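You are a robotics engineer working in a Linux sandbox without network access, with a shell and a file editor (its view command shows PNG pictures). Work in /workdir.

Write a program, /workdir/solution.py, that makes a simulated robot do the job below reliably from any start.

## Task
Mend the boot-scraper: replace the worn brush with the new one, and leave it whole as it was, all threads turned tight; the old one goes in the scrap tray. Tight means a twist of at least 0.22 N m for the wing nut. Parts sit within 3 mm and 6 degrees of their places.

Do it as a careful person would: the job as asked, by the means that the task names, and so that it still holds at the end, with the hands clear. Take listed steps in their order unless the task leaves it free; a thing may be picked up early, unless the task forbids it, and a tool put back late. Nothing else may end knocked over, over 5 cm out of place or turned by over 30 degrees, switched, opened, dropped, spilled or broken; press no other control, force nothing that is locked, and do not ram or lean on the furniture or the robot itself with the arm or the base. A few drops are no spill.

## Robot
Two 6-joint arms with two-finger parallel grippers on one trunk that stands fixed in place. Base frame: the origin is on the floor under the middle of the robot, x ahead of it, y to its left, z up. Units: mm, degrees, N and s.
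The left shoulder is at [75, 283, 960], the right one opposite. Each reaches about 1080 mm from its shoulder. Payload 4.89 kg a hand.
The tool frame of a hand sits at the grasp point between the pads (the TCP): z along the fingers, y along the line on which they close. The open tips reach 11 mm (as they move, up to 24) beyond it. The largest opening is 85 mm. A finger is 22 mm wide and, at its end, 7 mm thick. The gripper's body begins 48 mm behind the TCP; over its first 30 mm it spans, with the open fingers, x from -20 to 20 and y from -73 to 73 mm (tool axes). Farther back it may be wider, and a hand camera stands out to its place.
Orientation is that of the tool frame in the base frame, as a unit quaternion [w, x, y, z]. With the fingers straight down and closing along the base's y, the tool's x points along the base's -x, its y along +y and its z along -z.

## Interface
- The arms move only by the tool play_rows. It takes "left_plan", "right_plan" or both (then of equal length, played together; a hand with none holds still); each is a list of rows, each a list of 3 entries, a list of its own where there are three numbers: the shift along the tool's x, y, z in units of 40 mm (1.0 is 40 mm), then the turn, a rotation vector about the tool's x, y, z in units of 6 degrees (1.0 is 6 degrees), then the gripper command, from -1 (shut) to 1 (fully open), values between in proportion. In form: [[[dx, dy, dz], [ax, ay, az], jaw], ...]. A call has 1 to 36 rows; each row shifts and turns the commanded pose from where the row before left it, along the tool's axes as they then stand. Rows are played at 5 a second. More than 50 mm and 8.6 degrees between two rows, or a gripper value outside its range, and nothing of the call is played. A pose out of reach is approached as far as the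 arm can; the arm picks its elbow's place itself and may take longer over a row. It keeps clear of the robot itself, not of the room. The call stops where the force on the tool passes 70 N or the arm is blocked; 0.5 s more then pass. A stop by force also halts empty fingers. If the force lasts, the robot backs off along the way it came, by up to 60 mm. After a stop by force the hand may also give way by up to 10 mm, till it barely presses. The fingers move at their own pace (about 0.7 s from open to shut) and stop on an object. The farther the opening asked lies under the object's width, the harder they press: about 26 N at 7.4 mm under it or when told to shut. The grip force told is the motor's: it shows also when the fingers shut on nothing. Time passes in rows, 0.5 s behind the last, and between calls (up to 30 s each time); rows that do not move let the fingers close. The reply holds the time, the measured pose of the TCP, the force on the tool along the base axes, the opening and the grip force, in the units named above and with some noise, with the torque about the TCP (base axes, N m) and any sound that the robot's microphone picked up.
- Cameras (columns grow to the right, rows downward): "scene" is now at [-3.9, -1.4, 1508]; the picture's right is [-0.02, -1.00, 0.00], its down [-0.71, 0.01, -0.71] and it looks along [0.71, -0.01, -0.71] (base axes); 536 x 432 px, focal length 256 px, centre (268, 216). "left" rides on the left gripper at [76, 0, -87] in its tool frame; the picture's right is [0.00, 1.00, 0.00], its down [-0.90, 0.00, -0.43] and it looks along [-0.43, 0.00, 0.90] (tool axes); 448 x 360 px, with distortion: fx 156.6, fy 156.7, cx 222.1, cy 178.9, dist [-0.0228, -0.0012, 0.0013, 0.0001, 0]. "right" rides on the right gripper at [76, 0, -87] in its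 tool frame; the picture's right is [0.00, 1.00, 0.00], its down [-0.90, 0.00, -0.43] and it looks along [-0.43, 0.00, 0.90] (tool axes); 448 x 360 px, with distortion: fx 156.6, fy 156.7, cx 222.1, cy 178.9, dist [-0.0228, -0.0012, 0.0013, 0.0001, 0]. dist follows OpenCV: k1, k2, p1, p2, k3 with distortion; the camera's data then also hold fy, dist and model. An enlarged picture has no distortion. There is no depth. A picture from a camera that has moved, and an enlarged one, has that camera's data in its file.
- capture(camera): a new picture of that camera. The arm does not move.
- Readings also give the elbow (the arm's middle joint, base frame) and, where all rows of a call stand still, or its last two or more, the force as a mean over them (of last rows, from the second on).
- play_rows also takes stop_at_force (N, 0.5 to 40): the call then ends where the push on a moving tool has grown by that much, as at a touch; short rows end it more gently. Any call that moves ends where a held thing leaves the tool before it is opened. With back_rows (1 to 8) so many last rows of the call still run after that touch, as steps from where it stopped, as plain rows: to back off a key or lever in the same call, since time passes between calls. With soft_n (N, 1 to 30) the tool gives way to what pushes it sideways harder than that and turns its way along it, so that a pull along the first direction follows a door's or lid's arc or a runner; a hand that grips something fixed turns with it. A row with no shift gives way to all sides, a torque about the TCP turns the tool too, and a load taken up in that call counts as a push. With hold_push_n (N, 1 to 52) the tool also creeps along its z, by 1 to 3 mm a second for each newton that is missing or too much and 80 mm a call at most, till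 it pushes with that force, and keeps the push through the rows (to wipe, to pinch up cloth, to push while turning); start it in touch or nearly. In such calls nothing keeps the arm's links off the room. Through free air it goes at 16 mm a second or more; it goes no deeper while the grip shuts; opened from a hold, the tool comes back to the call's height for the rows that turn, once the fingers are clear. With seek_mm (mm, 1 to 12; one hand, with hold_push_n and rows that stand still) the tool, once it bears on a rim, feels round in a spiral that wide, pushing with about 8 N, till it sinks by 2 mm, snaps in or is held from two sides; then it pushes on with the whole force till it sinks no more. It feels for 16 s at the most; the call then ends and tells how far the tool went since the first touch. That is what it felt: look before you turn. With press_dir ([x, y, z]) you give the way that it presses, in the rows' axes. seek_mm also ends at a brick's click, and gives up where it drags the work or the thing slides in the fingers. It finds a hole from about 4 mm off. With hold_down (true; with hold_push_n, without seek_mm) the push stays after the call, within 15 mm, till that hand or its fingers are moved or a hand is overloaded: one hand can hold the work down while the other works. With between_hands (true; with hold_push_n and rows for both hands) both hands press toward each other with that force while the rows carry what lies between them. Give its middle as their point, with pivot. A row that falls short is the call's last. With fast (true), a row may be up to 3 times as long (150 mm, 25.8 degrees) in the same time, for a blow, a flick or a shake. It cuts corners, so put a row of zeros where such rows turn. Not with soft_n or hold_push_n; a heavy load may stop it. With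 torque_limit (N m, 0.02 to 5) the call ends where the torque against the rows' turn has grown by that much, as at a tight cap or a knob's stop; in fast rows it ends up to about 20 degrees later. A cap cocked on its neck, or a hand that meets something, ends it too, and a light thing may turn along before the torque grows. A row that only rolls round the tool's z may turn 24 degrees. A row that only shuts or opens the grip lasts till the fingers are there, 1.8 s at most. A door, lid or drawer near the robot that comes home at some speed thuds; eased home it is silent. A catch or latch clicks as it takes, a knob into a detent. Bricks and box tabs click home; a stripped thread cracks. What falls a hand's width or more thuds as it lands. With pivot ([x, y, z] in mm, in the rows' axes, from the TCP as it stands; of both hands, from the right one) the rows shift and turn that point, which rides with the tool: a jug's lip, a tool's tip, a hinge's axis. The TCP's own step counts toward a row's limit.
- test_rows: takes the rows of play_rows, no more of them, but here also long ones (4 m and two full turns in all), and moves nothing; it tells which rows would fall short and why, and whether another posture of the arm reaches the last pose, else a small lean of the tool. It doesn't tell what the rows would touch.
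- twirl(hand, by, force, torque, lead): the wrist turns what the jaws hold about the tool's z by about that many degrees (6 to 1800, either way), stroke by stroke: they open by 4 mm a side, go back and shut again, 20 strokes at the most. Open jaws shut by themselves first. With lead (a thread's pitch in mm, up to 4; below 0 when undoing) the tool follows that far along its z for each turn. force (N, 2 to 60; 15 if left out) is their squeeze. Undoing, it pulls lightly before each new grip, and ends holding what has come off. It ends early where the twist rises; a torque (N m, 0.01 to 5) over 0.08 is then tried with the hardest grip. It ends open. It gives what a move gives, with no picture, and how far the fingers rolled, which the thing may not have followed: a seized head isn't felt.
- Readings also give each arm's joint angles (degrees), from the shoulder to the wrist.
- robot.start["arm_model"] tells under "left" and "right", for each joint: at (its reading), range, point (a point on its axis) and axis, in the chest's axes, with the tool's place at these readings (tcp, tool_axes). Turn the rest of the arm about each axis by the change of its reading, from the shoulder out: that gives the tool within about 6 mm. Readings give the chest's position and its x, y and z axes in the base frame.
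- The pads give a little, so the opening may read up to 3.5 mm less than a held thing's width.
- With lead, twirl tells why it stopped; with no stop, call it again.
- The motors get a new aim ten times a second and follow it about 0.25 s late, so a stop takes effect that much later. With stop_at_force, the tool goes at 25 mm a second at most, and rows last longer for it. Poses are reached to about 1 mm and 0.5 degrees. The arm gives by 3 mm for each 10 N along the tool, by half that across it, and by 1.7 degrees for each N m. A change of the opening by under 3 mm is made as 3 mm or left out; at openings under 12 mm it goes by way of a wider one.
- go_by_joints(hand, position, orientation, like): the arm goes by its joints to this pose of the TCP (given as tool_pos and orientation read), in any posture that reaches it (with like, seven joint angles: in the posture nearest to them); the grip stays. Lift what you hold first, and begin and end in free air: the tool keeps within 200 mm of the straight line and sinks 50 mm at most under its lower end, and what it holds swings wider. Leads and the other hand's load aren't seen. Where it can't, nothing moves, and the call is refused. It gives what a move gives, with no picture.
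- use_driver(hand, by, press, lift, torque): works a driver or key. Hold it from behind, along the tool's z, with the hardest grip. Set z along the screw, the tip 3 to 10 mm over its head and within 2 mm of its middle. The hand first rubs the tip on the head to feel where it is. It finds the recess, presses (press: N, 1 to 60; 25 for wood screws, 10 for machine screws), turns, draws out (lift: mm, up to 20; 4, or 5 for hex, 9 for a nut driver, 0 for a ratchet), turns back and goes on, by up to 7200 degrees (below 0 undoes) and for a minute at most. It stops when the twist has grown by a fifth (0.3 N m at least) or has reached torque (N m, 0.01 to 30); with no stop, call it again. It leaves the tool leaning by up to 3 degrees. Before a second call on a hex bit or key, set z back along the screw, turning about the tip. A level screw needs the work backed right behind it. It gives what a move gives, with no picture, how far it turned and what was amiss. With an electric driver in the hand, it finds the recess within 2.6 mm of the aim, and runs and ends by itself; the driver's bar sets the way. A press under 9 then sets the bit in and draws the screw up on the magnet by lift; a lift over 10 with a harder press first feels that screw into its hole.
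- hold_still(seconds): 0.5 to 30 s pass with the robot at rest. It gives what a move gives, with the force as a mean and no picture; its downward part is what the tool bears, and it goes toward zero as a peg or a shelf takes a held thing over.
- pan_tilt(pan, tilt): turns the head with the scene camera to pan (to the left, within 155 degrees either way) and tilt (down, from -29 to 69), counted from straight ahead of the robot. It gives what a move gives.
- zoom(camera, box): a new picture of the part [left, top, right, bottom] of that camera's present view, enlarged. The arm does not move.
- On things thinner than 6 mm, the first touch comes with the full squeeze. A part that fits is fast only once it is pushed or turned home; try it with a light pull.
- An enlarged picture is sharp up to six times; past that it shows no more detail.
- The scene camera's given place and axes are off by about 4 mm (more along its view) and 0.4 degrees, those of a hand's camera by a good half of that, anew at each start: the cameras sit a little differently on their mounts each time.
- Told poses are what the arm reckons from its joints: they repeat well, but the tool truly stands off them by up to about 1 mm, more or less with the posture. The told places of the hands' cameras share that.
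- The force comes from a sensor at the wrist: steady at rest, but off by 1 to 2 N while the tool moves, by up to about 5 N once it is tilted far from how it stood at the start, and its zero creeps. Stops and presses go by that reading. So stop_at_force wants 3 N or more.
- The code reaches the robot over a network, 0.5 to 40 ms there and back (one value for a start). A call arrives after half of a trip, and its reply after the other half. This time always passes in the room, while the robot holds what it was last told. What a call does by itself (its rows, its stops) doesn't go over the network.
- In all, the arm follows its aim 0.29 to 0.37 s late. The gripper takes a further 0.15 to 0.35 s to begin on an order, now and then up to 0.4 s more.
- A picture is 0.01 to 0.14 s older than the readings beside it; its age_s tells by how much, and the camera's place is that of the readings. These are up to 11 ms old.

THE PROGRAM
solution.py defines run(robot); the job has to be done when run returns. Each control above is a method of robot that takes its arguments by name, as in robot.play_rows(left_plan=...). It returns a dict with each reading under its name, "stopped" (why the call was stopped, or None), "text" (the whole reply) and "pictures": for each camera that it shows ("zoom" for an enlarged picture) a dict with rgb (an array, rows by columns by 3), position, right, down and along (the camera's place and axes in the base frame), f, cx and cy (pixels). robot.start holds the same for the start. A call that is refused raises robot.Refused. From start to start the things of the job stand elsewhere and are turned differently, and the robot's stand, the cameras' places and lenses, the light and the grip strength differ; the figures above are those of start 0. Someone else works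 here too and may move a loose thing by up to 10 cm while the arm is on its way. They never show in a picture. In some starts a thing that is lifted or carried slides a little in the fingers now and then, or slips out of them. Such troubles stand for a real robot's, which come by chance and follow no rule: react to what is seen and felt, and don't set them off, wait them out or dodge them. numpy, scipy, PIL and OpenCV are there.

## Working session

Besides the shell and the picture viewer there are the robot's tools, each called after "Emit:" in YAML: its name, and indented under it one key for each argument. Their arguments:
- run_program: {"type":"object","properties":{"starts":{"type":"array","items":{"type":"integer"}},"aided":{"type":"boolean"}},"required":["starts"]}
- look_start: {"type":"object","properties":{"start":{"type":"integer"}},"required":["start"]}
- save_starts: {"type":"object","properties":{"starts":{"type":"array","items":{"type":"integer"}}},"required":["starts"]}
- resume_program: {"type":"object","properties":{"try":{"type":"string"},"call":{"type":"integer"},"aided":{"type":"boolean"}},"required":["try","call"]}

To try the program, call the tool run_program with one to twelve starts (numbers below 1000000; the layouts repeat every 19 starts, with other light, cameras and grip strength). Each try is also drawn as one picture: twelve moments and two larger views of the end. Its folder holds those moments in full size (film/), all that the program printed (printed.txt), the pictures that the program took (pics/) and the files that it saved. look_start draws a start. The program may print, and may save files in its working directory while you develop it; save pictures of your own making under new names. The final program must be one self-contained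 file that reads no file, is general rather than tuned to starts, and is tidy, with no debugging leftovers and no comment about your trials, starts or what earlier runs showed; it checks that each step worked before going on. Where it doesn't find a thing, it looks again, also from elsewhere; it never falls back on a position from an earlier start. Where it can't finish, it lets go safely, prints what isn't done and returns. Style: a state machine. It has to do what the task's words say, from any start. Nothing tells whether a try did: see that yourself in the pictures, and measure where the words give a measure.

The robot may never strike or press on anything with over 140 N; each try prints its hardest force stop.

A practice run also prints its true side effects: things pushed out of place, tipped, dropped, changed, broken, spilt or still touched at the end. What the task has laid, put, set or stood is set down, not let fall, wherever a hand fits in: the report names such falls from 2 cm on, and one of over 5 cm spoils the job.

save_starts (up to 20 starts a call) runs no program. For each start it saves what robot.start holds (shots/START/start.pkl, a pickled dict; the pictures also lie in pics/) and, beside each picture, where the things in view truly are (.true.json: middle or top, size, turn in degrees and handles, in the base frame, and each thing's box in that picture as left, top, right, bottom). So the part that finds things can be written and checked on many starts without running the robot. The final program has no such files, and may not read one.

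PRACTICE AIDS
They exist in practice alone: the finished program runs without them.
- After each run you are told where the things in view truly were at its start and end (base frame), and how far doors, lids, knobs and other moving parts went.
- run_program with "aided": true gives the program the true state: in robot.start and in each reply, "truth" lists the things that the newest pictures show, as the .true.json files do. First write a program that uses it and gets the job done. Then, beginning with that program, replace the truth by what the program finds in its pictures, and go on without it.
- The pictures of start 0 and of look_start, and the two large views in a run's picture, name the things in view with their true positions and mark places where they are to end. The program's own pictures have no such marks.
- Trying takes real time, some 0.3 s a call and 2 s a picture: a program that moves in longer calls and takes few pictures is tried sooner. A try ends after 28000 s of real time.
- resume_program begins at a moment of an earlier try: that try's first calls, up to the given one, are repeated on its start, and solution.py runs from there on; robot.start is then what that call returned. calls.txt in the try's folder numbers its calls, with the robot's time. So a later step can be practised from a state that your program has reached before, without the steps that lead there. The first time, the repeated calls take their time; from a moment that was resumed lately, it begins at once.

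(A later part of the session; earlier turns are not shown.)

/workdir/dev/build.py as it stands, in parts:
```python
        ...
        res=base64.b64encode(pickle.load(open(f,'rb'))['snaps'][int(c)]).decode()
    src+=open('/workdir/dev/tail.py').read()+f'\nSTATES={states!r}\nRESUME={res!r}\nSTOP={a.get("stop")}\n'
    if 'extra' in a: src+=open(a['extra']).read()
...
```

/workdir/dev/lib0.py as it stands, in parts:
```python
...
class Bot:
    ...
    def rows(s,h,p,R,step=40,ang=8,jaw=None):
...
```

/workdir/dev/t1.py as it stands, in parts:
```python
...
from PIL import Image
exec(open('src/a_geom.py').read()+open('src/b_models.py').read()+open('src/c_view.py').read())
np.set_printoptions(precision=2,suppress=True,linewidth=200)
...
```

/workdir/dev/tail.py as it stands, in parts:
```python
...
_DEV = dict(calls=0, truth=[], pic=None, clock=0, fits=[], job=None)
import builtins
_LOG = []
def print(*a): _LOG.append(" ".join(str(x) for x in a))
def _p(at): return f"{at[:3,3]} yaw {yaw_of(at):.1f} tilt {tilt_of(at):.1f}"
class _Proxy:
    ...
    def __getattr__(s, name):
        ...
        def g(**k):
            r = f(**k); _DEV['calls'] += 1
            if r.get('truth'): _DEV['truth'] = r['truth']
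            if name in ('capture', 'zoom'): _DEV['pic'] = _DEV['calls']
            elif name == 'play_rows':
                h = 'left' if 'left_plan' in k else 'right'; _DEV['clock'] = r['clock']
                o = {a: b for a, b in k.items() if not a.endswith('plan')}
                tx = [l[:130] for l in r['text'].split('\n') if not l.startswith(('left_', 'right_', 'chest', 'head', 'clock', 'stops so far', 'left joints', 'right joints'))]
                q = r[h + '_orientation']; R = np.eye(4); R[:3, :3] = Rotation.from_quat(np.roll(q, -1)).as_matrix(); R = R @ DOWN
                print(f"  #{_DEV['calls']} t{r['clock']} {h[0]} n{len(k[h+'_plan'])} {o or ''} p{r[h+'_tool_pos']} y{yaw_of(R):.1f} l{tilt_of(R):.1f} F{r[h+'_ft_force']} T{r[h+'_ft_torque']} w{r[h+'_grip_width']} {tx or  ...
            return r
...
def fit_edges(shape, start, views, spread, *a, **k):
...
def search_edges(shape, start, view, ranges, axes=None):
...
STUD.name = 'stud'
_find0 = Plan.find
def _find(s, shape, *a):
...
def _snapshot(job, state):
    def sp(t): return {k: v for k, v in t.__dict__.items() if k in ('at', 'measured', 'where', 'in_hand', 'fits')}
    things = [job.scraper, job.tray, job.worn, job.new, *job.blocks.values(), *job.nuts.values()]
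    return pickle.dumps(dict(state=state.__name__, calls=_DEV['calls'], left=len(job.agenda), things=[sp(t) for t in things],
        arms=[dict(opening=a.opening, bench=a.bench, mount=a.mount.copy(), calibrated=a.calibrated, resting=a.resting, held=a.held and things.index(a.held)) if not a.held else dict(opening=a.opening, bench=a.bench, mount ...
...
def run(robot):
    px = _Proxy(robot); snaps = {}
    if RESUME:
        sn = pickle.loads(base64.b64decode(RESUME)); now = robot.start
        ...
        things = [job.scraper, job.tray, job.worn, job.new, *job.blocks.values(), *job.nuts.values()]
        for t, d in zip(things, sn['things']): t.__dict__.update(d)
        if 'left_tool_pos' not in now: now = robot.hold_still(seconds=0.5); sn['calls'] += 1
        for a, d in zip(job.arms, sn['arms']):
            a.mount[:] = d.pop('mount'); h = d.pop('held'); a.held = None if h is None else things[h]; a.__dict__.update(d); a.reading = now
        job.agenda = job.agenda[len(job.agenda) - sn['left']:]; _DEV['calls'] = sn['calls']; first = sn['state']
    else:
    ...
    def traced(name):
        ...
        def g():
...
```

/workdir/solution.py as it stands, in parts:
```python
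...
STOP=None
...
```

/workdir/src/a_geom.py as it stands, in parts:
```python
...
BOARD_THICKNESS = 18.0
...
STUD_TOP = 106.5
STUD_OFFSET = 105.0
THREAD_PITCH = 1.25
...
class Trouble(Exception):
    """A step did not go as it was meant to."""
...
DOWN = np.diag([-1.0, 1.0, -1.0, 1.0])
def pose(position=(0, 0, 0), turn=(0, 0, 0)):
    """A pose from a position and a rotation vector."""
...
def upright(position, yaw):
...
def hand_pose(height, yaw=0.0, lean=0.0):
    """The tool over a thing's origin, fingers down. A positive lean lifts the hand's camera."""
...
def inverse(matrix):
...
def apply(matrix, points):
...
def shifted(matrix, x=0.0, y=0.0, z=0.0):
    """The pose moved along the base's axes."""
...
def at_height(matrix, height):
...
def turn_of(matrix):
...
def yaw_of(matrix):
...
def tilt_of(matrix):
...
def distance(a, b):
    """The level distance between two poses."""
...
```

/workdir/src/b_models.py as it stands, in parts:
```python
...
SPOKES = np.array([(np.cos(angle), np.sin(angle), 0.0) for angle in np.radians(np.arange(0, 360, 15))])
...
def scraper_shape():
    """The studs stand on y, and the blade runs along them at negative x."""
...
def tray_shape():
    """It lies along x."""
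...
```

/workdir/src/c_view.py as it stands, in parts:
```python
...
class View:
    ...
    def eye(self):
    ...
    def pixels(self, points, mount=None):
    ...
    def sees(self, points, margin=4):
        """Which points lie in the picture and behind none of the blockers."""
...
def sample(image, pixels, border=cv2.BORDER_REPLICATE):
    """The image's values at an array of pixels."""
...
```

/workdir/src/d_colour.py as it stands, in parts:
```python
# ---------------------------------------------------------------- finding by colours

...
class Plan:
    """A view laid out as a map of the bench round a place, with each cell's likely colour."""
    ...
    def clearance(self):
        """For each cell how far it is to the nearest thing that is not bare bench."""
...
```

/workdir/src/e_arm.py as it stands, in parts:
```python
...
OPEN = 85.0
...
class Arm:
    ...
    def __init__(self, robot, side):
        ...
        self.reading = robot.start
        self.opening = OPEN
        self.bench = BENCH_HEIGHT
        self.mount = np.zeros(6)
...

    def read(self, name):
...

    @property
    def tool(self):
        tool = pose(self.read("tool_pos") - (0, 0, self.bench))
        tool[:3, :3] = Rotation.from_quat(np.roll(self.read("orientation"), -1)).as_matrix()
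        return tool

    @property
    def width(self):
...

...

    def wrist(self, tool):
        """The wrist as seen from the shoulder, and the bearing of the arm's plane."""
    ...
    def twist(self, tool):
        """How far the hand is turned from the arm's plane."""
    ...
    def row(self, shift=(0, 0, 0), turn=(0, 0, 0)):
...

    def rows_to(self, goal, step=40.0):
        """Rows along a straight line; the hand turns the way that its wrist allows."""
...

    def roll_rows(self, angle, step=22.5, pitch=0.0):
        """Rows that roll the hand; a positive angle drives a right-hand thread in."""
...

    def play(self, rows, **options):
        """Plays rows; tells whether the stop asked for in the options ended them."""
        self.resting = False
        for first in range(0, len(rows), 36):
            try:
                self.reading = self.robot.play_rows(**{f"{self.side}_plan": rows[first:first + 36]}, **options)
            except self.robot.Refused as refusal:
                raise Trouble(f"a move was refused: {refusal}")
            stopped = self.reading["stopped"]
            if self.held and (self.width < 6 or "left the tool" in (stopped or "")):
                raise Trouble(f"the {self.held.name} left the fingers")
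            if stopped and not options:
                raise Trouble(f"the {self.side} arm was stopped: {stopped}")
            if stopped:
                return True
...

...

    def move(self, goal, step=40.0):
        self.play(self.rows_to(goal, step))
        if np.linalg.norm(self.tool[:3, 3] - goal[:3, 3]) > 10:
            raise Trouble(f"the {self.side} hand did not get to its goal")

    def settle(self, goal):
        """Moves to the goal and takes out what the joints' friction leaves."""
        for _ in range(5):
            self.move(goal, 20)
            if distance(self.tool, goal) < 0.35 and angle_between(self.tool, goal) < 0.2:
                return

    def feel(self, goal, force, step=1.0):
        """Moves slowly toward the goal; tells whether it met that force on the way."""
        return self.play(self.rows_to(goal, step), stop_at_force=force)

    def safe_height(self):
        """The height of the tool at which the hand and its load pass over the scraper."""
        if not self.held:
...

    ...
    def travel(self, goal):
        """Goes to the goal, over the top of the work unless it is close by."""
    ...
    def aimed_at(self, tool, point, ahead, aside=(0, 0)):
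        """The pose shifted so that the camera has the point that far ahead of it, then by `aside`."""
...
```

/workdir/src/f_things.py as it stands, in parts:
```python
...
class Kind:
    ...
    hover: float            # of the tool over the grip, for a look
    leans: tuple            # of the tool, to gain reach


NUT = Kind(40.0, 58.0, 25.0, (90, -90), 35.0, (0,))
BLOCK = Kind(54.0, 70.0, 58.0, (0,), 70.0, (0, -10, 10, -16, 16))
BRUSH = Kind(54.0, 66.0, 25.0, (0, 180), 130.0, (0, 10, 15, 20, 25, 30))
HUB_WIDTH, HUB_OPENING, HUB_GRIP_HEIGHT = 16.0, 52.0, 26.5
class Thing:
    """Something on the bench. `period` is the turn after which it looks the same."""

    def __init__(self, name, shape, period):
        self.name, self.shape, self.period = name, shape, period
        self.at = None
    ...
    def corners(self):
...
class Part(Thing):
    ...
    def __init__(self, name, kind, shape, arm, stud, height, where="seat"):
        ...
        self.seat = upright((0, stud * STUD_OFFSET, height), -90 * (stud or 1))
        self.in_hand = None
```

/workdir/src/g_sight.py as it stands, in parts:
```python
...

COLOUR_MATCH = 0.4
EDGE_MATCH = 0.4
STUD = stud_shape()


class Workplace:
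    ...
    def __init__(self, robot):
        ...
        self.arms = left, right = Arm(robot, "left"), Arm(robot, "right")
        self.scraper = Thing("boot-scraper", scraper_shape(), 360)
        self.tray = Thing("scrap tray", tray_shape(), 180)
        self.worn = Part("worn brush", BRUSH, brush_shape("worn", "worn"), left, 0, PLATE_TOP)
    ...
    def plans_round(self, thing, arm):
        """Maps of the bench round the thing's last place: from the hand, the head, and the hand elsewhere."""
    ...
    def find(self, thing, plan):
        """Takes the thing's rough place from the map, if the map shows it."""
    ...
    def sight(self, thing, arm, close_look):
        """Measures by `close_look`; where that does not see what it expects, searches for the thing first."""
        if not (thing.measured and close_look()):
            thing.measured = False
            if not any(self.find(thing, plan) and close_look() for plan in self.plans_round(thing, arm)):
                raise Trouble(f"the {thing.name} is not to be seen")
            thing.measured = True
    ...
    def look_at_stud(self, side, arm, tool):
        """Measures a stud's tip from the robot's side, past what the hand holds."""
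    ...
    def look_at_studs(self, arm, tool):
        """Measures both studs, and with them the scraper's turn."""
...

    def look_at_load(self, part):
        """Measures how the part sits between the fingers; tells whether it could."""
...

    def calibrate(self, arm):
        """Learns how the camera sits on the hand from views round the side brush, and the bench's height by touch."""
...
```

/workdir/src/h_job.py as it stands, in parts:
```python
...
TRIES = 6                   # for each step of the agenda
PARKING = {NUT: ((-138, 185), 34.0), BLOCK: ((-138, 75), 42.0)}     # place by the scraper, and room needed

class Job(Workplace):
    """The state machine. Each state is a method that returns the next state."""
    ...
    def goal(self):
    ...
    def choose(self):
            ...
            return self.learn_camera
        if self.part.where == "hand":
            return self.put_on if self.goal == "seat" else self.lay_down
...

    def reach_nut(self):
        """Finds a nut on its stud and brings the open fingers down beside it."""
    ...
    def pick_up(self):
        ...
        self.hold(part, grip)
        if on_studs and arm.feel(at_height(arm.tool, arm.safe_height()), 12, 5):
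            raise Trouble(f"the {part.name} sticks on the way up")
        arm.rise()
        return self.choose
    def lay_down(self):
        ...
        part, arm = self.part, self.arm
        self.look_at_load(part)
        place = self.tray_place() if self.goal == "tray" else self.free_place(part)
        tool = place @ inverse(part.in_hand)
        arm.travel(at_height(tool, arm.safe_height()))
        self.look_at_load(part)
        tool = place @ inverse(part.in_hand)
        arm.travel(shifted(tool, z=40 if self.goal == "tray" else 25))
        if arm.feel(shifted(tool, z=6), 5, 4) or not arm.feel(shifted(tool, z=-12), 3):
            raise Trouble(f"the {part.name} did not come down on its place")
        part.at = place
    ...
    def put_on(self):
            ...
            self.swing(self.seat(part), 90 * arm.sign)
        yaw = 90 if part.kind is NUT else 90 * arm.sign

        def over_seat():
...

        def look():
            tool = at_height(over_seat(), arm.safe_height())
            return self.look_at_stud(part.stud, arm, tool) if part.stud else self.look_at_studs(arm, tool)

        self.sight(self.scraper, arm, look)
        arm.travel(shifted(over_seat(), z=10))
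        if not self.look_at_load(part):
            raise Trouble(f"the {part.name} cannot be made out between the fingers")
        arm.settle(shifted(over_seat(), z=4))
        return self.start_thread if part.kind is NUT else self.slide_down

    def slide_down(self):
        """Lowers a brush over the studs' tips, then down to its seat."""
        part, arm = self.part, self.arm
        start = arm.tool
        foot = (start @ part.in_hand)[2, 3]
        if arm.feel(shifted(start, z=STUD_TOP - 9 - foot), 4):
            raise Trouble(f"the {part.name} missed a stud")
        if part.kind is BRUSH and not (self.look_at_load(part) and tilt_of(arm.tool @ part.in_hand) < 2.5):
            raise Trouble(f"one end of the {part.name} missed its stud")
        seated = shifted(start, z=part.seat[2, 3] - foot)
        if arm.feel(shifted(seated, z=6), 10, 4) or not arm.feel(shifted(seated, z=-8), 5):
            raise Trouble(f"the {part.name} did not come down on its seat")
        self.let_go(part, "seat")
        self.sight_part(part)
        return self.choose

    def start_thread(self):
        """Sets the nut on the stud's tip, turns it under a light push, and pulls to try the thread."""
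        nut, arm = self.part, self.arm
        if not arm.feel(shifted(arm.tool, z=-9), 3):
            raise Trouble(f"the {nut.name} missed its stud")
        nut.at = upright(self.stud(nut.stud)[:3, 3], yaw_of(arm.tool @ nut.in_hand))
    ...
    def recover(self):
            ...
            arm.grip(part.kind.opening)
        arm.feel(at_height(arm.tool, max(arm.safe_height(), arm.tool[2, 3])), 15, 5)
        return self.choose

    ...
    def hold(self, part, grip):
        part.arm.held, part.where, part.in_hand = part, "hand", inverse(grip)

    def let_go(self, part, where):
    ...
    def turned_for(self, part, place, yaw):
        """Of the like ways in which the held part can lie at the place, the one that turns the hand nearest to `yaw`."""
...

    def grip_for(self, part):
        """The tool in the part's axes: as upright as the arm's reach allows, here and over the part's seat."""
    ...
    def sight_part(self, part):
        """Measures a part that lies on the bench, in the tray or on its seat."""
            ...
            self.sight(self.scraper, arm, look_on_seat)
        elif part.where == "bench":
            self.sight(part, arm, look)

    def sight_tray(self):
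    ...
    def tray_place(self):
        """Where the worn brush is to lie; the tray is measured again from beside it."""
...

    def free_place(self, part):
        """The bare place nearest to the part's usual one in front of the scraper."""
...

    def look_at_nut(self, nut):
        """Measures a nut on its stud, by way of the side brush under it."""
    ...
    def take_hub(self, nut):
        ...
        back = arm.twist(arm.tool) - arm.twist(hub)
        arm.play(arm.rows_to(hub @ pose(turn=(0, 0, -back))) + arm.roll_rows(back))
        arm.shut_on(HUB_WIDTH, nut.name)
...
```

```bash
cd /workdir && cp -r src dev/src_v1 && python3 - <<'E'
import re
def sub(f,a,b,n=1):
    s=open(f).read(); assert s.count(a)>=1,(f,a); s=s.replace(a,b) if n==0 else s.replace(a,b,n); open(f,'w').write(s)
def between(f,a,b,new):
    s=open(f).read(); i=s.index(a); j=s.index(b,i); open(f,'w').write(s[:i]+new+s[j:])
sub('src/a_geom.py','STUD_OFFSET = 105.0','STUD_SHOULDER = 96.2        # where the thread gives way to the thicker shank\nSTUD_OFFSET = 105.0')
f='src/e_arm.py'
sub(f,'        self.opening = OPEN\n','        self.lead = np.eye(4)\n        self.opening = OPEN\n')
sub(f,'''    @property
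    def width(self):''','''    @property
    def aim(self):
        """The commanded pose. The tool follows it in steps of about a millimetre and half a degree."""
        return self.tool @ self.lead

    @property
    def width(self):''')
between(f,'    def rows_to(','    def roll_rows','''    def way_to(self, goal, step, least=1):
        """Poses along a straight line; the hand turns the way that its wrist allows."""
        ends = []
        for tool in (self.aim, goal):
            yaw = self.wrist(tool)[1] + self.twist(tool)
            ends.append(np.array([*tool[:3, 3], *turn_of(upright((0, 0, 0), -yaw) @ tool @ DOWN), yaw]))
        change = ends[1] - ends[0]
        needed = max(np.linalg.norm(change[:3]) / step, (np.linalg.norm(change[3:6]) + abs(change[6])) / 8, least)
        return [upright(point[:3], point[6]) @ pose(turn=point[3:6]) @ DOWN
                for point in np.linspace(*ends, int(np.ceil(needed)) + 1)[1:]]

    def rows_along(self, way):
        return [self.row(move[:3, 3], turn_of(move)) for move in (inverse(a) @ b for a, b in zip([self.aim, *way], way))]

''')
between(f,'        for first in range(0, len(rows), 36):','            if self.held and','''        for first in range(0, len(rows), 36):
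            batch, aim = rows[first:first + 36], self.aim
            try:
                self.reading = self.robot.play_rows(**{f"{self.side}_plan": batch}, **options)
            except self.robot.Refused as refusal:
                raise Trouble(f"a move was refused: {refusal}")
            stopped = self.reading["stopped"]
            for shift, turn, _ in batch:
                aim = aim @ pose(np.multiply(shift, 40), np.multiply(turn, 6))
            self.lead = np.eye(4) if stopped or "hold_push_n" in options else inverse(self.tool) @ aim
''')
between(f,'    def move(self','    def safe_height','''    def move(self, goal, step=40.0):
        """Moves to the goal through free air."""
        self.play(self.rows_along(self.way_to(goal, step)))
        self.lead = pose(self.lead[:3, 3].clip(-1, 1), turn_of(self.lead).clip(-0.5, 0.5))
        if np.linalg.norm(self.tool[:3, 3] - goal[:3, 3]) > 10:
            raise Trouble(f"the {self.side} hand did not get to its goal")

    def feel(self, goal, force, step=1.0):
        """Moves slowly toward the goal; tells whether it met that force on the way."""
        return self.play(self.rows_along(self.way_to(goal, step)), stop_at_force=force)

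    def wiggle(self, goal, radius):
        """Creeps to the goal, stepping aside and back in eight directions on the way."""
        way = self.way_to(goal, 1.0, 32)
        asides = radius * SPOKES[9 * (np.arange(len(way)) // 4) % 24] * (np.arange(len(way)) % 4 < 2)[:, None]
        self.play(self.rows_along([shifted(tool, *aside) for tool, aside in zip(way, asides)]))

''')
f='src/f_things.py'
sub(f,'''    leans: tuple            # of the tool, to gain reach
''','''    leans: tuple            # of the tool, to gain reach
    holes: tuple = ((0, 0, 0),)
''')
sub(f,'(0, 10, 15, 20, 25, 30))','(0, 10, 15, 20, 25, 30), ((-STUD_OFFSET, 0, 0), (STUD_OFFSET, 0, 0)))')
sub(f,'''`period` is the turn after which it looks the same."""

    def __init__(self, name, shape, period):
        self.name, self.shape, self.period = name, shape, period''','''`period` is the turn after which it looks the same,
    and `likeness` how well its colours have to match for it to count as found."""

    def __init__(self, name, shape, period, likeness=0.38):
        self.name, self.shape, self.period, self.likeness = name, shape, period, likeness''')
sub(f,'        self.in_hand = None\n','''        self.parking = None
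        self.in_hand = None
        self.tufts = None

    def feet(self):
        """The heights of the held part's holes, at their lower rims."""
        return apply(self.arm.tool @ self.in_hand, self.kind.holes)[:, 2]
''')
f='src/c_view.py'
sub(f,'''# ---------------------------------------------------------------- finding by colours''','''XX''') if False else None
s=open(f).read()
s=s.rstrip('\n')+'''


# ---------------------------------------------------------------- measuring by the bristles' pattern

class Tufts:
    """The pattern of a brush's tufts, on the half that the hand's camera sees."""

    def __init__(self, view, at):
        near = np.sign(apply(inverse(at), view.eye())[0])
        self.hole = pose((near * STUD_OFFSET, 0, BOARD_THICKNESS))
        self.grid = np.stack(np.meshgrid(near * np.arange(-10.0, 75), np.arange(-21.0, 22), [41.0]), -1)[:, :, 0]
        self.known = self.pattern(view, at)

    def pattern(self, view, at):
        values = sample(view.smooth, view.pixels(apply(at, self.grid))).sum(-1)
        values -= cv2.GaussianBlur(values, (0, 0), 4)
        return values / np.sqrt(cv2.GaussianBlur(values * values, (0, 0), 4) + 0.1)

    def pitched(self, view, at, reach):
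        """The brush tipped about its near hole until the pattern matches, and how well it does."""
        trials = [at @ self.hole @ pose(turn=(0, pitch, 0)) @ inverse(self.hole)
                  for pitch in np.linspace(-reach, reach, 121)]
        scores = [np.mean(self.known * self.pattern(view, trial)) for trial in trials]
        return trials[int(np.argmax(scores))], max(scores)


'''
open(f,'w').write(s)
f='src/g_sight.py'
sub(f,'COLOUR_MATCH = 0.4\n','')
sub(f,'EDGE_MATCH = 0.4\n','EDGE_MATCH = 0.4\nPATTERN_MATCH = 0.3\n')
sub(f,'scraper_shape(), 360)','scraper_shape(), 360, 0.55)')
sub(f,'tray_shape(), 180)','tray_shape(), 180, 0.45)')
sub(f,'COLOUR_MATCH','thing.likeness',0)
sub(f,'''            thing.measured = False
            if not any(self.find(thing, plan) and close_look() for plan in self.plans_round(thing, arm)):
''','''            thing.measured, last = False, thing.at
            if not any(self.find(thing, plan) and close_look() for plan in self.plans_round(thing, arm)):
                thing.at = last
''')
between(f,'    def look_at_load','    def calibrate','''    def view_of_load(self, part):
        return part.arm.look(apply(part.arm.tool @ part.in_hand, part.shape.corners), 8, past_load=False)

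    def fit_load(self, part, start, view, pitch, roll=0.0):
        spread = (3, 0.4, 3, 0.5, pitch, 0.3 + roll / 3)
        return fit_edges(part.shape, start, [view], spread, part.arm.tool, (2.5, 1.6, 1.0, 0.7, 0.5, 0.4, 0.4))

    def learn_tufts(self, part):
        """Notes how the bristles look while the gripped brush still lies flat."""
        view = self.view_of_load(part)
        at, matched = self.fit_load(part, part.arm.tool @ part.in_hand, view, 0)
        if matched < EDGE_MATCH:
            raise Trouble(f"the {part.name} cannot be made out between the fingers")
        part.in_hand, part.tufts = inverse(part.arm.tool) @ at, Tufts(view, at)

    def look_at_load(self, part):
        """Measures how the part sits between the fingers; tells whether it could."""
        tool, view = part.arm.tool, self.view_of_load(part)
        roll = 28 if part.kind is NUT and part.arm.width < NUT.width - 10 else 6 if part.kind is NUT else 0
        for ranges in ((2.5, 0, 2, 0, 2, roll), (14, 0, 12, 0, 20, min(roll, 6))):
            at, matched = self.fit_load(part, search_edges(part.shape, tool @ part.in_hand, view, ranges, tool),
                                        view, 3, roll)
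            if part.tufts and matched > EDGE_MATCH:
                for reach in (15, 2):
                    at, likeness = part.tufts.pitched(view, at, reach)
                    at, matched = self.fit_load(part, at, view, 0)
                matched *= likeness > PATTERN_MATCH
            if matched > EDGE_MATCH:
                part.in_hand = inverse(tool) @ at
                return True
        return False

''')
f='src/h_job.py'
sub(f,'PARKING = {NUT: ((-138, 185), 34.0)','PARKING = {NUT: ((-85, 195), 34.0)')
sub(f,'''        if self.part.where == "hand":''','''        if self.goal == "bench" and self.part.parking is None:
            return self.find_parking
        if self.part.where == "hand":''')
sub(f,'''    def reach_nut(self):''','''    def find_parking(self):
        """Chooses the bare place nearest to the part's usual one by the scraper."""
        part, arm = self.part, self.arm
        (x, y), room = PARKING[part.kind]
        turned = upright((0, 0, 0), yaw_of(self.scraper.at if part.kind is NUT else self.seat(part)))
        centre = (part.shape.corners.min(0) + part.shape.corners.max(0)) / 2 * (1, 1, 0)
        wish = apply(self.scraper.at, (x, y * part.stud, 0)) + apply(turned, centre)
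        for aside in ((0, 0), (0, 80 * part.stud), (-40, -80 * part.stud)):
            arm.travel(arm.aimed_at(at_height(arm.tool if arm.held else hand_pose(0), 200), wish, 0, aside))
            plan = Plan(arm.look(), wish[:2], (150, 200), 2.5)
            cells = plan.grid[plan.clearance() >= room]
            ahead, along, _ = apply(inverse(self.scraper.at), cells).T
            cells = cells[(ahead < -40) & (np.hypot(ahead, np.abs(along) - STUD_OFFSET) > 120)]
            if len(cells):
                part.parking = pose(cells[np.linalg.norm(cells - wish, axis=1).argmin()]) @ turned @ pose(-centre)
                return self.choose
        raise Trouble(f"there is no bare place for the {part.name}")

    def reach_nut(self):''')
sub(f,'''        if on_studs and arm.feel(at_height(arm.tool, arm.safe_height()), 12, 5):
            raise Trouble(f"the {part.name} sticks on the way up")
''','''        if kind is BRUSH:
            self.learn_tufts(part)
        if on_studs:
            self.slide(part, STUD_TOP + 8)
''')
sub(f,'''        place = self.tray_place() if self.goal == "tray" else self.free_place(part)
''','''        place = self.tray_place() if self.goal == "tray" else self.turned_for(part, part.parking, 0)
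        part.parking = None
''')
sub(f,'''        tool = place @ inverse(part.in_hand)
        arm.travel(at_height(tool, arm.safe_height()))
        self.look_at_load(part)
        tool = place @ inverse(part.in_hand)
        arm.travel(shifted(tool, z=40 if self.goal == "tray" else 25))
        if arm.feel(shifted(tool, z=6), 5, 4) or not arm.feel(shifted(tool, z=-12), 3):
''','''        arm.travel(shifted(place, z=45 if self.goal == "tray" else 30) @ inverse(part.in_hand))
        self.look_at_load(part)
        tool = place @ inverse(part.in_hand)
        if arm.feel(shifted(tool, z=7), 5, 4) or not arm.feel(shifted(tool, z=-10), part.kind.press):
''')
between(f,'        yaw = 90 if part.kind is NUT else','    def start_thread','''
        def look():
            tool = at_height(self.over_seat(part, 0), arm.safe_height())
            return self.look_at_stud(part.stud, arm, tool) if part.stud else self.look_at_studs(arm, tool)

        self.sight(self.scraper, arm, look)
        self.look_at_load(part)
        arm.travel(self.over_seat(part, STUD_TOP + 9))
        if not self.look_at_load(part):
            raise Trouble(f"the {part.name} cannot be made out between the fingers")
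        return self.start_thread if part.kind is NUT else self.slide_down

    def slide_down(self):
        """Works a brush over the studs' tips and shoulders, then lowers it to its seat."""
        part, arm = self.part, self.arm
        for level in (STUD_TOP, STUD_SHOULDER):
            for radius in (1.3, 1.8, 2.4):
                arm.move(self.over_seat(part, max(level + 1.5, part.feet().max() - 20)), 4)
                arm.wiggle(self.over_seat(part, level - 4), radius)
                if self.look_at_load(part) and part.feet().max() < level - 2.2:
                    break
            else:
                raise Trouble(f"the {part.name} does not go over a stud")
        height = part.seat[2, 3]
        self.slide(part, height + 5)
        if not arm.feel(self.over_seat(part, height - 8), part.kind.press):
            raise Trouble(f"the {part.name} did not come down on its seat")
        self.let_go(part, "seat")
        self.sight_part(part)
        return self.choose

''')
sub(f,'''        if not arm.feel(shifted(arm.tool, z=-9), 3):
''','''        arm.move(self.over_seat(nut, STUD_TOP + 3), 4)
        if not arm.feel(self.over_seat(nut, STUD_TOP - 5), 3):
''')
between(f,'    def free_place','    def look_at_nut','')
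sub(f,'''    def grip_for(self, part):''','''    def over_seat(self, part, height):
        """The tool that holds the part in line with its seat, with its foot at the height."""
        seat = at_height(self.seat(part), height)
        if part.kind is NUT:
            return self.turned_for(part, seat @ upright((0, 0, 0), 90), 90) @ inverse(part.in_hand)
        return self.turned_for(part, seat, 90 * part.arm.sign) @ inverse(part.in_hand)

    def slide(self, part, height):
        """Takes the held part along its studs to a height, and levels it on the way whenever it has tipped."""
        arm = part.arm
        for _ in range(8):
            now = arm.tool @ part.in_hand
            if np.abs(part.feet() - height).max() < 2.5:
                return
            level = self.turned_for(part, at_height(self.seat(part), now[2, 3]), yaw_of(arm.tool @ DOWN))
            if tilt_of(now) > 1.5:
                arm.move(level @ inverse(part.in_hand))
            arm.feel(shifted(level, z=np.clip(height - now[2, 3], -45, 45)) @ inverse(part.in_hand), 10, 4)
            self.look_at_load(part)
        raise Trouble(f"the {part.name} sticks on a stud")

    def grip_for(self, part):''')
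sub(f,'''        elif part.where == "bench":
            self.sight(part, arm, look)''','''        else:
            self.sight(part, arm, look)''')
sub(f,'''arm.play(arm.rows_to(hub @ pose(turn=(0, 0, -back))) + arm.roll_rows(back))''','''arm.play(arm.rows_along(arm.way_to(hub @ pose(turn=(0, 0, -back)), 10)) + arm.roll_rows(back))''')
sub(f,'''        part.arm.held, part.where, part.in_hand = part, "hand", inverse(grip)''','''        part.arm.held, part.where, part.in_hand, part.tufts = part, "hand", inverse(grip), None''')
sub(f,'''        arm.feel(at_height(arm.tool, max(arm.safe_height(), arm.tool[2, 3])), 15, 5)
''','''        else:
            self.look_at_load(part)
            if part.kind is not NUT and distance(arm.tool @ part.in_hand, self.seat(part)) < 8:
                self.slide(part, STUD_TOP + 8)
        arm.feel(at_height(arm.tool, max(arm.safe_height(), arm.tool[2, 3])), 15, 5)
''')
f='src/f_things.py'
sub(f,'''    leans: tuple''','''    press: float            # that tells that it has come down
    leans: tuple''')
sub(f,'35.0, (0,))','35.0, 3.0, (0,))'); sub(f,'70.0, (0, -10','70.0, 4.0, (0, -10'); sub(f,'130.0, (0, 10','130.0, 7.0, (0, 10')
f='dev/tail.py'
sub(f,"('at', 'measured', 'where', 'in_hand', 'fits')","('at', 'measured', 'where', 'in_hand', 'parking', 'tuftsd', 'attitude')")
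sub(f,"    def sp(t): return","    def sp(t):\n        t.tuftsd = getattr(t, 'tufts', None) and t.tufts.__dict__\n        return")
sub(f,"        for t, d in zip(things, sn['things']): t.__dict__.update(d)\n","        for t, d in zip(things, sn['things']):\n            t.__dict__.update(d)\n            if d.get('tuftsd'): t.tufts = Tufts.__new__(Tufts); t.tufts.__dict__.update(d['tuftsd'])\n")
sub(f,"'stops so far', 'left joints', 'right joints'))]","'stops so far', 'left joints', 'right joints', 'truth'))]")
sub(f,"tx = [l[:130] for l in r['text'].split('\\n') if not","tx = [l[:130] for l in r['text'].split('\\n') if 'joints allow' not in l and not")
sub(f,"_find0 = Plan.find","""_pit0 = Tufts.pitched
def _pit(s, *a):
    at, q = _pit0(s, *a); print(f"FIT tufts q{q:.2f} {_p(at)}"); return at, q
Tufts.pitched = _pit
_find0 = Plan.find""")
sub(f,"import builtins\n_LOG = []\ndef print(*a): _LOG.append(\" \".join(str(x) for x in a))\n","import builtins\n_LOG = []\ndef print(*a): _LOG.append(' '.join(str(x) for x in a))\n")
E
grep -n "rows_to\|settle" src/*.py; python3 dev/build.py
```

```text
1544 lines
```

```bash
cd /workdir && cat > dev/ed.py <<'E'
import os; os.chdir('/workdir')
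def sub(f,a,b,n=1):
    s=open(f).read(); assert s.count(a)>=1,(f,a); s=s.replace(a,b) if n==0 else s.replace(a,b,n); open(f,'w').write(s)
def between(f,a,b,new):
    s=open(f).read(); i=s.index(a); j=s.index(b,i); open(f,'w').write(s[:i]+new+s[j:])
A,B,C,D,E,F,G,H=['src/'+n for n in sorted(os.listdir('src')) if n[0] in 'abcdefgh' and n[1]=='_']
E
python3 - <<'E'
import sys; sys.path.insert(0,'/workdir/dev')
from ed import *
sub(H,'max(level + 1.5, part.feet().max() - 20)','level + 1.5')
between(H,'        arm.travel(shifted(place, z=45 if','            raise Trouble(f"the {part.name} did not come down on its place")','''        arm.travel(at_height(place @ inverse(part.in_hand), arm.safe_height()))
        for height in (45, 8):
            self.look_at_load(part)
            if arm.feel(shifted(place, z=height) @ inverse(part.in_hand), 6, 5):
                raise Trouble(f"something is in the way of the {part.name}")
        if not arm.feel(shifted(place, z=-14) @ inverse(part.in_hand), part.kind.press):
''')
E
cat > dev/x3.py <<'E'
_i=Job.__init__
def _init(s,r):
    _i(s,r); s.agenda[-1],s.agenda[-2]=s.agenda[-2],s.agenda[-1]
Job.__init__=_init
E
python3 dev/build.py resume=012:248 extra=dev/x3.py 'stop=lambda job,name: len(job.agenda)==1 and name!="choose"'
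```

```text
1550 lines
```

Emit:
resume_program:
  try: "012_start0"
  call: 248
  aided: true

```text
start 0: the program ran to its end; ended at 813 s after 281 calls; force stops 0; side effects: none; picture: runs/016_start0/film.png
truly, at the start (base frame, mm): new brush middle [709.0, -288.0, 761.0], turned 103.0 degrees; side brush middle [785.0, 193.0, 805.0], turned -90.0 degrees; side brush middle [785.0, 7.0, 805.0], turned 90.0 degrees; wing nut middle [785.0, 205.0, 851.0], turned -90.0 degrees; wing nut middle [785.0, -5.0, 851.0], turned -90.0 degrees; worn brush middle [785.0, 100.0, 773.0], turned -90.0 degrees; boots scrap top [805.0, 400.0, 744.0], turned 0.0 degrees; scrap tray middle [805.0, 400.0, 755.0], turned 0.0 degrees
truly, at the end (base frame, mm): new brush middle [786.0, 100.0, 773.0], turned 90.0 degrees; side brush middle [786.0, 194.0, 805.0], turned -90.0 degrees; side brush middle [785.0, 6.0, 805.0], turned 90.0 degrees; wing nut middle [601.0, 222.0, 747.0], turned 156.0 degrees; wing nut middle [785.0, -5.0, 851.0], turned 84.0 degrees; worn brush middle [808.0, 400.0, 765.0], turned 180.0 degrees; boots scrap top [805.0, 400.0, 744.0], turned 0.0 degrees
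screw_on: the fingers did not get the right wing nut
```

```bash
cd /workdir && cat > dev/lg.sh <<'E'
#!/bin/bash
# lg.sh run from to
f=$(ls -d /workdir/runs/$1*)/log.txt
sed -n "${2:-1},${3:-\$}p" $f | sed "s/{'stop_at_force': \([0-9.]*\)}/saf\1/; s/, /,/g; s/  */ /g; s/\[\"stopped in row \([0-9]*\)[^]]*force on the tool changed.*/STOP\1/" | cut -c1-${W:-150}
E
chmod +x dev/lg.sh; dev/lg.sh 016 1 75
```

```text
STATE pick_up call 248 t0 new brush>seat cpu 1
 #249 t400.0 r n1 p[480.7,-320.3,1080.1] y0.2 l0.1 F[0.3,0.7,-0.6] T[-0.09,0.05,0.0] w85.1 
 #250 t401.9 r n6 p[700.3,-284.9,989.7] y0.2 l0.3 F[0.0,0.5,-0.5] T[-0.06,-0.02,0.0] w85.1 
COL pic251 straw q0.77 [ 709.12 -286.38 0. ] yaw 104.0 tilt 0.0 | T new brush [709.0,-288.0] z0.0 y103.0 t0
 #252 t405.1 r n10 p[709.8,-286.6,895.0] y-76.0 l0.3 F[-0.8,-0.1,-0.8] T[0.04,-0.12,0.0] w85.1 
FIT pic253 straw q0.81 [ 708.87 -287.3 -0. ] yaw 102.6 tilt 0.0 | T new brush [709.0,-288.0] z0.0 y103.0 t0
 #254 t405.9 r n1 p[709.4,-287.8,895.2] y-77.7 l0.3 F[-0.1,0.9,-0.2] T[-0.11,-0.01,0.0] w85.1 
 #255 t407.2 r n1 p[709.4,-287.8,895.2] y-77.7 l0.3 F[0.2,0.9,0.0] T[-0.1,0.03,0.0] w66.4 
 #256 t408.6 r n4 p[709.0,-287.4,812.7] y-77.7 l0.1 F[0.2,1.2,0.1] T[-0.14,0.03,0.01] w66.4 
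 #257 t411.2 r n10 saf10 p[708.9,-287.0,765.4] y-77.7 l0.3 F[0.3,1.4,-0.9] T[-0.18,0.06,0.01] w66.4 
 #258 t413.0 r n1 p[708.7,-287.0,765.4] y-77.5 l0.3 F[0.2,0.7,-0.6] T[0.08,0.06,0.03] w54.1 
FIT pic259 straw q0.81 [ 709.22 -287.73 0.52] yaw 102.3 tilt 0.3 | T new brush [709.0,-288.0] z0.0 y103.0 t0
 #260 t414.7 r n5 p[709.0,-287.1,880.7] y-77.7 l0.3 F[0.4,0.5,-2.2] T[-0.06,0.04,-0.02] w54.1 
STATE choose call 260 t414.7 new brush>seat cpu 1
STATE put_on call 260 t414.7 new brush>seat cpu 1
 #261 t417.1 r n9 p[726.1,-36.3,880.8] y-89.7 l0.2 F[-0.1,0.9,-2.5] T[-0.11,-0.03,0.01] w54.1 
FIT pic262 stud q0.73 [785.73 -4.87 106.5 ] yaw -0.1 tilt 0.0 
 #263 t419.4 r n8 p[727.7,173.7,881.1] y-89.8 l0.3 F[0.2,1.2,-3.3] T[-0.18,0.04,0.0] w54.1 
FIT pic264 stud q0.65 [785.65 205.03 106.5 ] yaw -0.1 tilt 0.0 
FIT pic265 straw q0.83 [727.76 173.6 114.32] yaw 90.0 tilt 1.0 | T new brush [728.0,173.0] z115.0 y90.0 t1
FIT tufts q0.92 [727.77 173.27 116.15] yaw 90.0 tilt 0.2
FIT pic265 straw q0.85 [727.78 173.29 116.19] yaw 90.0 tilt 0.2 | T new brush [728.0,173.0] z115.0 y90.0 t1
FIT tufts q0.92 [727.78 173.29 116.19] yaw 90.0 tilt 0.2
FIT pic265 straw q0.85 [727.79 173.29 116.17] yaw 90.0 tilt 0.2 | T new brush [728.0,173.0] z115.0 y90.0 t1
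 #266 t421.0 r n4 p[786.4,100.1,881.8] y-89.7 l0.3 F[-0.4,0.8,-2.6] T[-0.12,-0.07,0.01] w54.1 
FIT pic267 straw q0.79 [786.49 99.17 119.01] yaw 90.2 tilt 1.0 | T new brush [787.0,99.0] z116.0 y90.0 t1
FIT tufts q0.89 [786.49 99.47 117.18] yaw 90.2 tilt 0.2
FIT pic267 straw q0.78 [786.49 99.46 117.17] yaw 90.2 tilt 0.2 | T new brush [787.0,99.0] z116.0 y90.0 t1
FIT tufts q0.90 [786.49 99.44 117.3 ] yaw 90.2 tilt 0.2
FIT pic267 straw q0.78 [786.49 99.44 117.32] yaw 90.2 tilt 0.2 | T new brush [787.0,99.0] z116.0 y90.0 t1
STATE slide_down call 267 t421.0 new brush>seat cpu 2
 #268 t422.5 r n3 p[786.0,100.1,872.6] y-89.7 l0.3 F[-0.3,0.5,-1.5] T[-0.04,-0.04,0.0] w54.1 
 #269 t429.6 r n32 p[785.9,100.6,866.3] y-90.2 l0.5 F[-1.4,0.4,-2.3] T[-0.04,-0.14,0.03] w54.1 
FIT pic270 straw q0.88 [785.99 100. 103.92] yaw 89.8 tilt 0.8 | T new brush [786.0,100.0] z100.0 y90.0 t1
FIT tufts q0.92 [785.99 100.39 101.63] yaw 89.8 tilt 0.4
FIT pic270 straw q0.82 [785.98 100.36 101.67] yaw 89.8 tilt 0.4 | T new brush [786.0,100.0] z100.0 y90.0 t1
FIT tufts q0.92 [785.98 100.36 101.67] yaw 89.8 tilt 0.4
FIT pic270 straw q0.84 [785.97 100.37 101.66] yaw 89.8 tilt 0.4 | T new brush [786.0,100.0] z100.0 y90.0 t1
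 #271 t430.7 r n2 p[785.9,100.5,862.1] y-90.2 l0.5 F[-0.6,0.3,-2.5] T[-0.05,-0.04,0.03] w54.1 
 #272 t437.7 r n32 p[785.8,100.4,855.1] y-90.2 l0.4 F[0.4,1.3,-2.5] T[-0.16,0.07,0.01] w54.1 
FIT pic273 straw q0.95 [785.92 99.75 92.86] yaw 89.8 tilt 0.6 | T new brush [786.0,100.0] z88.0 y90.0 t1
FIT tufts q0.91 [785.92 100.15 90.57] yaw 89.8 tilt 0.7
FIT pic273 straw q0.95 [785.91 100.09 90.48] yaw 89.8 tilt 0.7 | T new brush [786.0,100.0] z88.0 y90.0 t1
FIT tufts q0.91 [785.91 100.13 90.3 ] yaw 89.8 tilt 0.8
FIT pic273 straw q0.95 [785.91 100.12 90.29] yaw 89.8 tilt 0.8 | T new brush [786.0,100.0] z88.0 y90.0 t1
 #274 t440.9 r n12 saf10 p[785.8,99.8,808.7] y-90.0 l0.4 F[-0.4,1.5,-2.2] T[-0.16,-0.01,0.05] w54.1 
FIT pic275 straw q0.75 [785.95 98.69 46. ] yaw 89.9 tilt 0.5 | T new brush [786.0,99.0] z43.0 y90.0 t0
FIT tufts q0.85 [785.94 99.09 43.71] yaw 89.9 tilt 0.8
FIT pic275 straw q0.75 [785.95 99.1 43.77] yaw 89.9 tilt 0.8 | T new brush [786.0,99.0] z43.0 y90.0 t0
FIT tufts q0.86 [785.95 99.06 43.95] yaw 89.9 tilt 0.7
FIT pic275 straw q0.75 [785.95 99.06 43.94] yaw 89.9 tilt 0.7 | T new brush [786.0,99.0] z43.0 y90.0 t0
 #276 t443.3 r n8 saf10 p[785.7,100.3,780.5] y-90.0 l0.8 F[-0.2,0.8,-2.6] T[-0.12,0.04,0.0] w54.1 
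FIT pic277 straw q0.74 [785.93 99.01 17.52] yaw 89.9 tilt 0.9 | T new brush [786.0,100.0] z15.0 y90.0 t0
FIT tufts q0.84 [785.93 99.39 15.23] yaw 89.9 tilt 0.3
FIT pic277 straw q0.74 [785.94 99.46 15.27] yaw 89.9 tilt 0.3 | T new brush [786.0,100.0] z15.0 y90.0 t0
FIT tufts q0.85 [785.94 99.45 15.33] yaw 89.9 tilt 0.3
FIT pic277 straw q0.74 [785.94 99.4 15.32] yaw 89.9 tilt 0.3 | T new brush [786.0,100.0] z15.0 y90.0 t0
 #278 t445.5 r n13 saf7.0 p[785.8,101.0,777.4] y-90.0 l0.7 F[-0.8,1.8,-0.3] T[-0.23,-0.08,0.1] w54.1 STOP8
 #279 t446.7 r n1 p[785.8,101.0,777.4] y-90.0 l0.7 F[-0.1,0.8,0.4] T[-0.11,-0.01,0.01] w66.4 
 #280 t448.6 r n6 p[785.6,101.2,907.1] y-90.0 l0.7 F[-0.1,0.1,-0.2] T[0.01,-0.02,-0.01] w66.4 
 #281 t450.9 r n4 p[727.6,-35.4,890.3] y-90.0 l0.3 F[0.5,0.0,-0.7] T[0.0,0.08,0.0] w66.4 
FIT pic282 stud q0.63 [785.66 -4.78 106.5 ] yaw 0.0 tilt 0.0 
 #283 t452.8 r n6 p[726.9,174.9,889.6] y-90.0 l0.4 F[0.4,0.0,-1.0] T[-0.01,0.05,-0.02] w66.4 
FIT pic284 stud q0.63 [785.05 205.54 106.5 ] yaw 0.0 tilt 0.0 
STATE choose call 284 t452.8 new brush>seat cpu 2
STATE pick_up call 284 t452.8 right side brush>seat cpu 2
 #285 t454.0 r n1 p[728.1,175.1,889.3] y-90.0 l0.4 F[-0.4,0.8,-0.6] T[-0.11,-0.06,0.0] w85.1 
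 #286 t459.4 r n23 p[647.2,24.8,889.9] y90.1 l0.3 F[-0.7,1.5,-0.6] T[-0.21,-0.07,-0.02] w85.1 
 #287 t460.4 r n1 p[647.4,24.8,867.7] y90.0 l0.3 F[0.3,1.1,-0.1] T[-0.15,0.05,0.01] w85.1 
FIT pic288 block q0.81 [646.33 24.48 -0. ] yaw 90.1 tilt 0.0 | T side brush [646.0,36.0] z0.0 y90.0 t0
 #289 t462.1 r n1 p[647.3,24.8,867.8] y90.0 l0.3 F[0.5,1.1,-0.2] T[-0.14,0.09,0.01] w85.1 
 #290 t463.3 r n1 p[647.1,24.7,867.7] y90.0 l0.3 F[-0.2,0.6,-0.4] T[-0.07,-0.02,0.0] w70.4 
 #291 t464.4 r n2 p[646.8,24.7,840.2] y90.0 l0.3 F[0.1,0.5,-0.6] T[-0.05,0.02,-0.01] w70.4 
 #292 t466.8 r n9 saf10 p[646.8,24.5,797.2] y90.0 l0.3 F[-0.8,1.0,0.2] T[-0.12,-0.12,0.0] w70.4 
 #293 t468.6 r n1 p[646.7,24.4,797.3] y90.0 l0.3 F[-0.4,0.8,0.4] T[-0.11,-0.08,0.0] w54.1 
```

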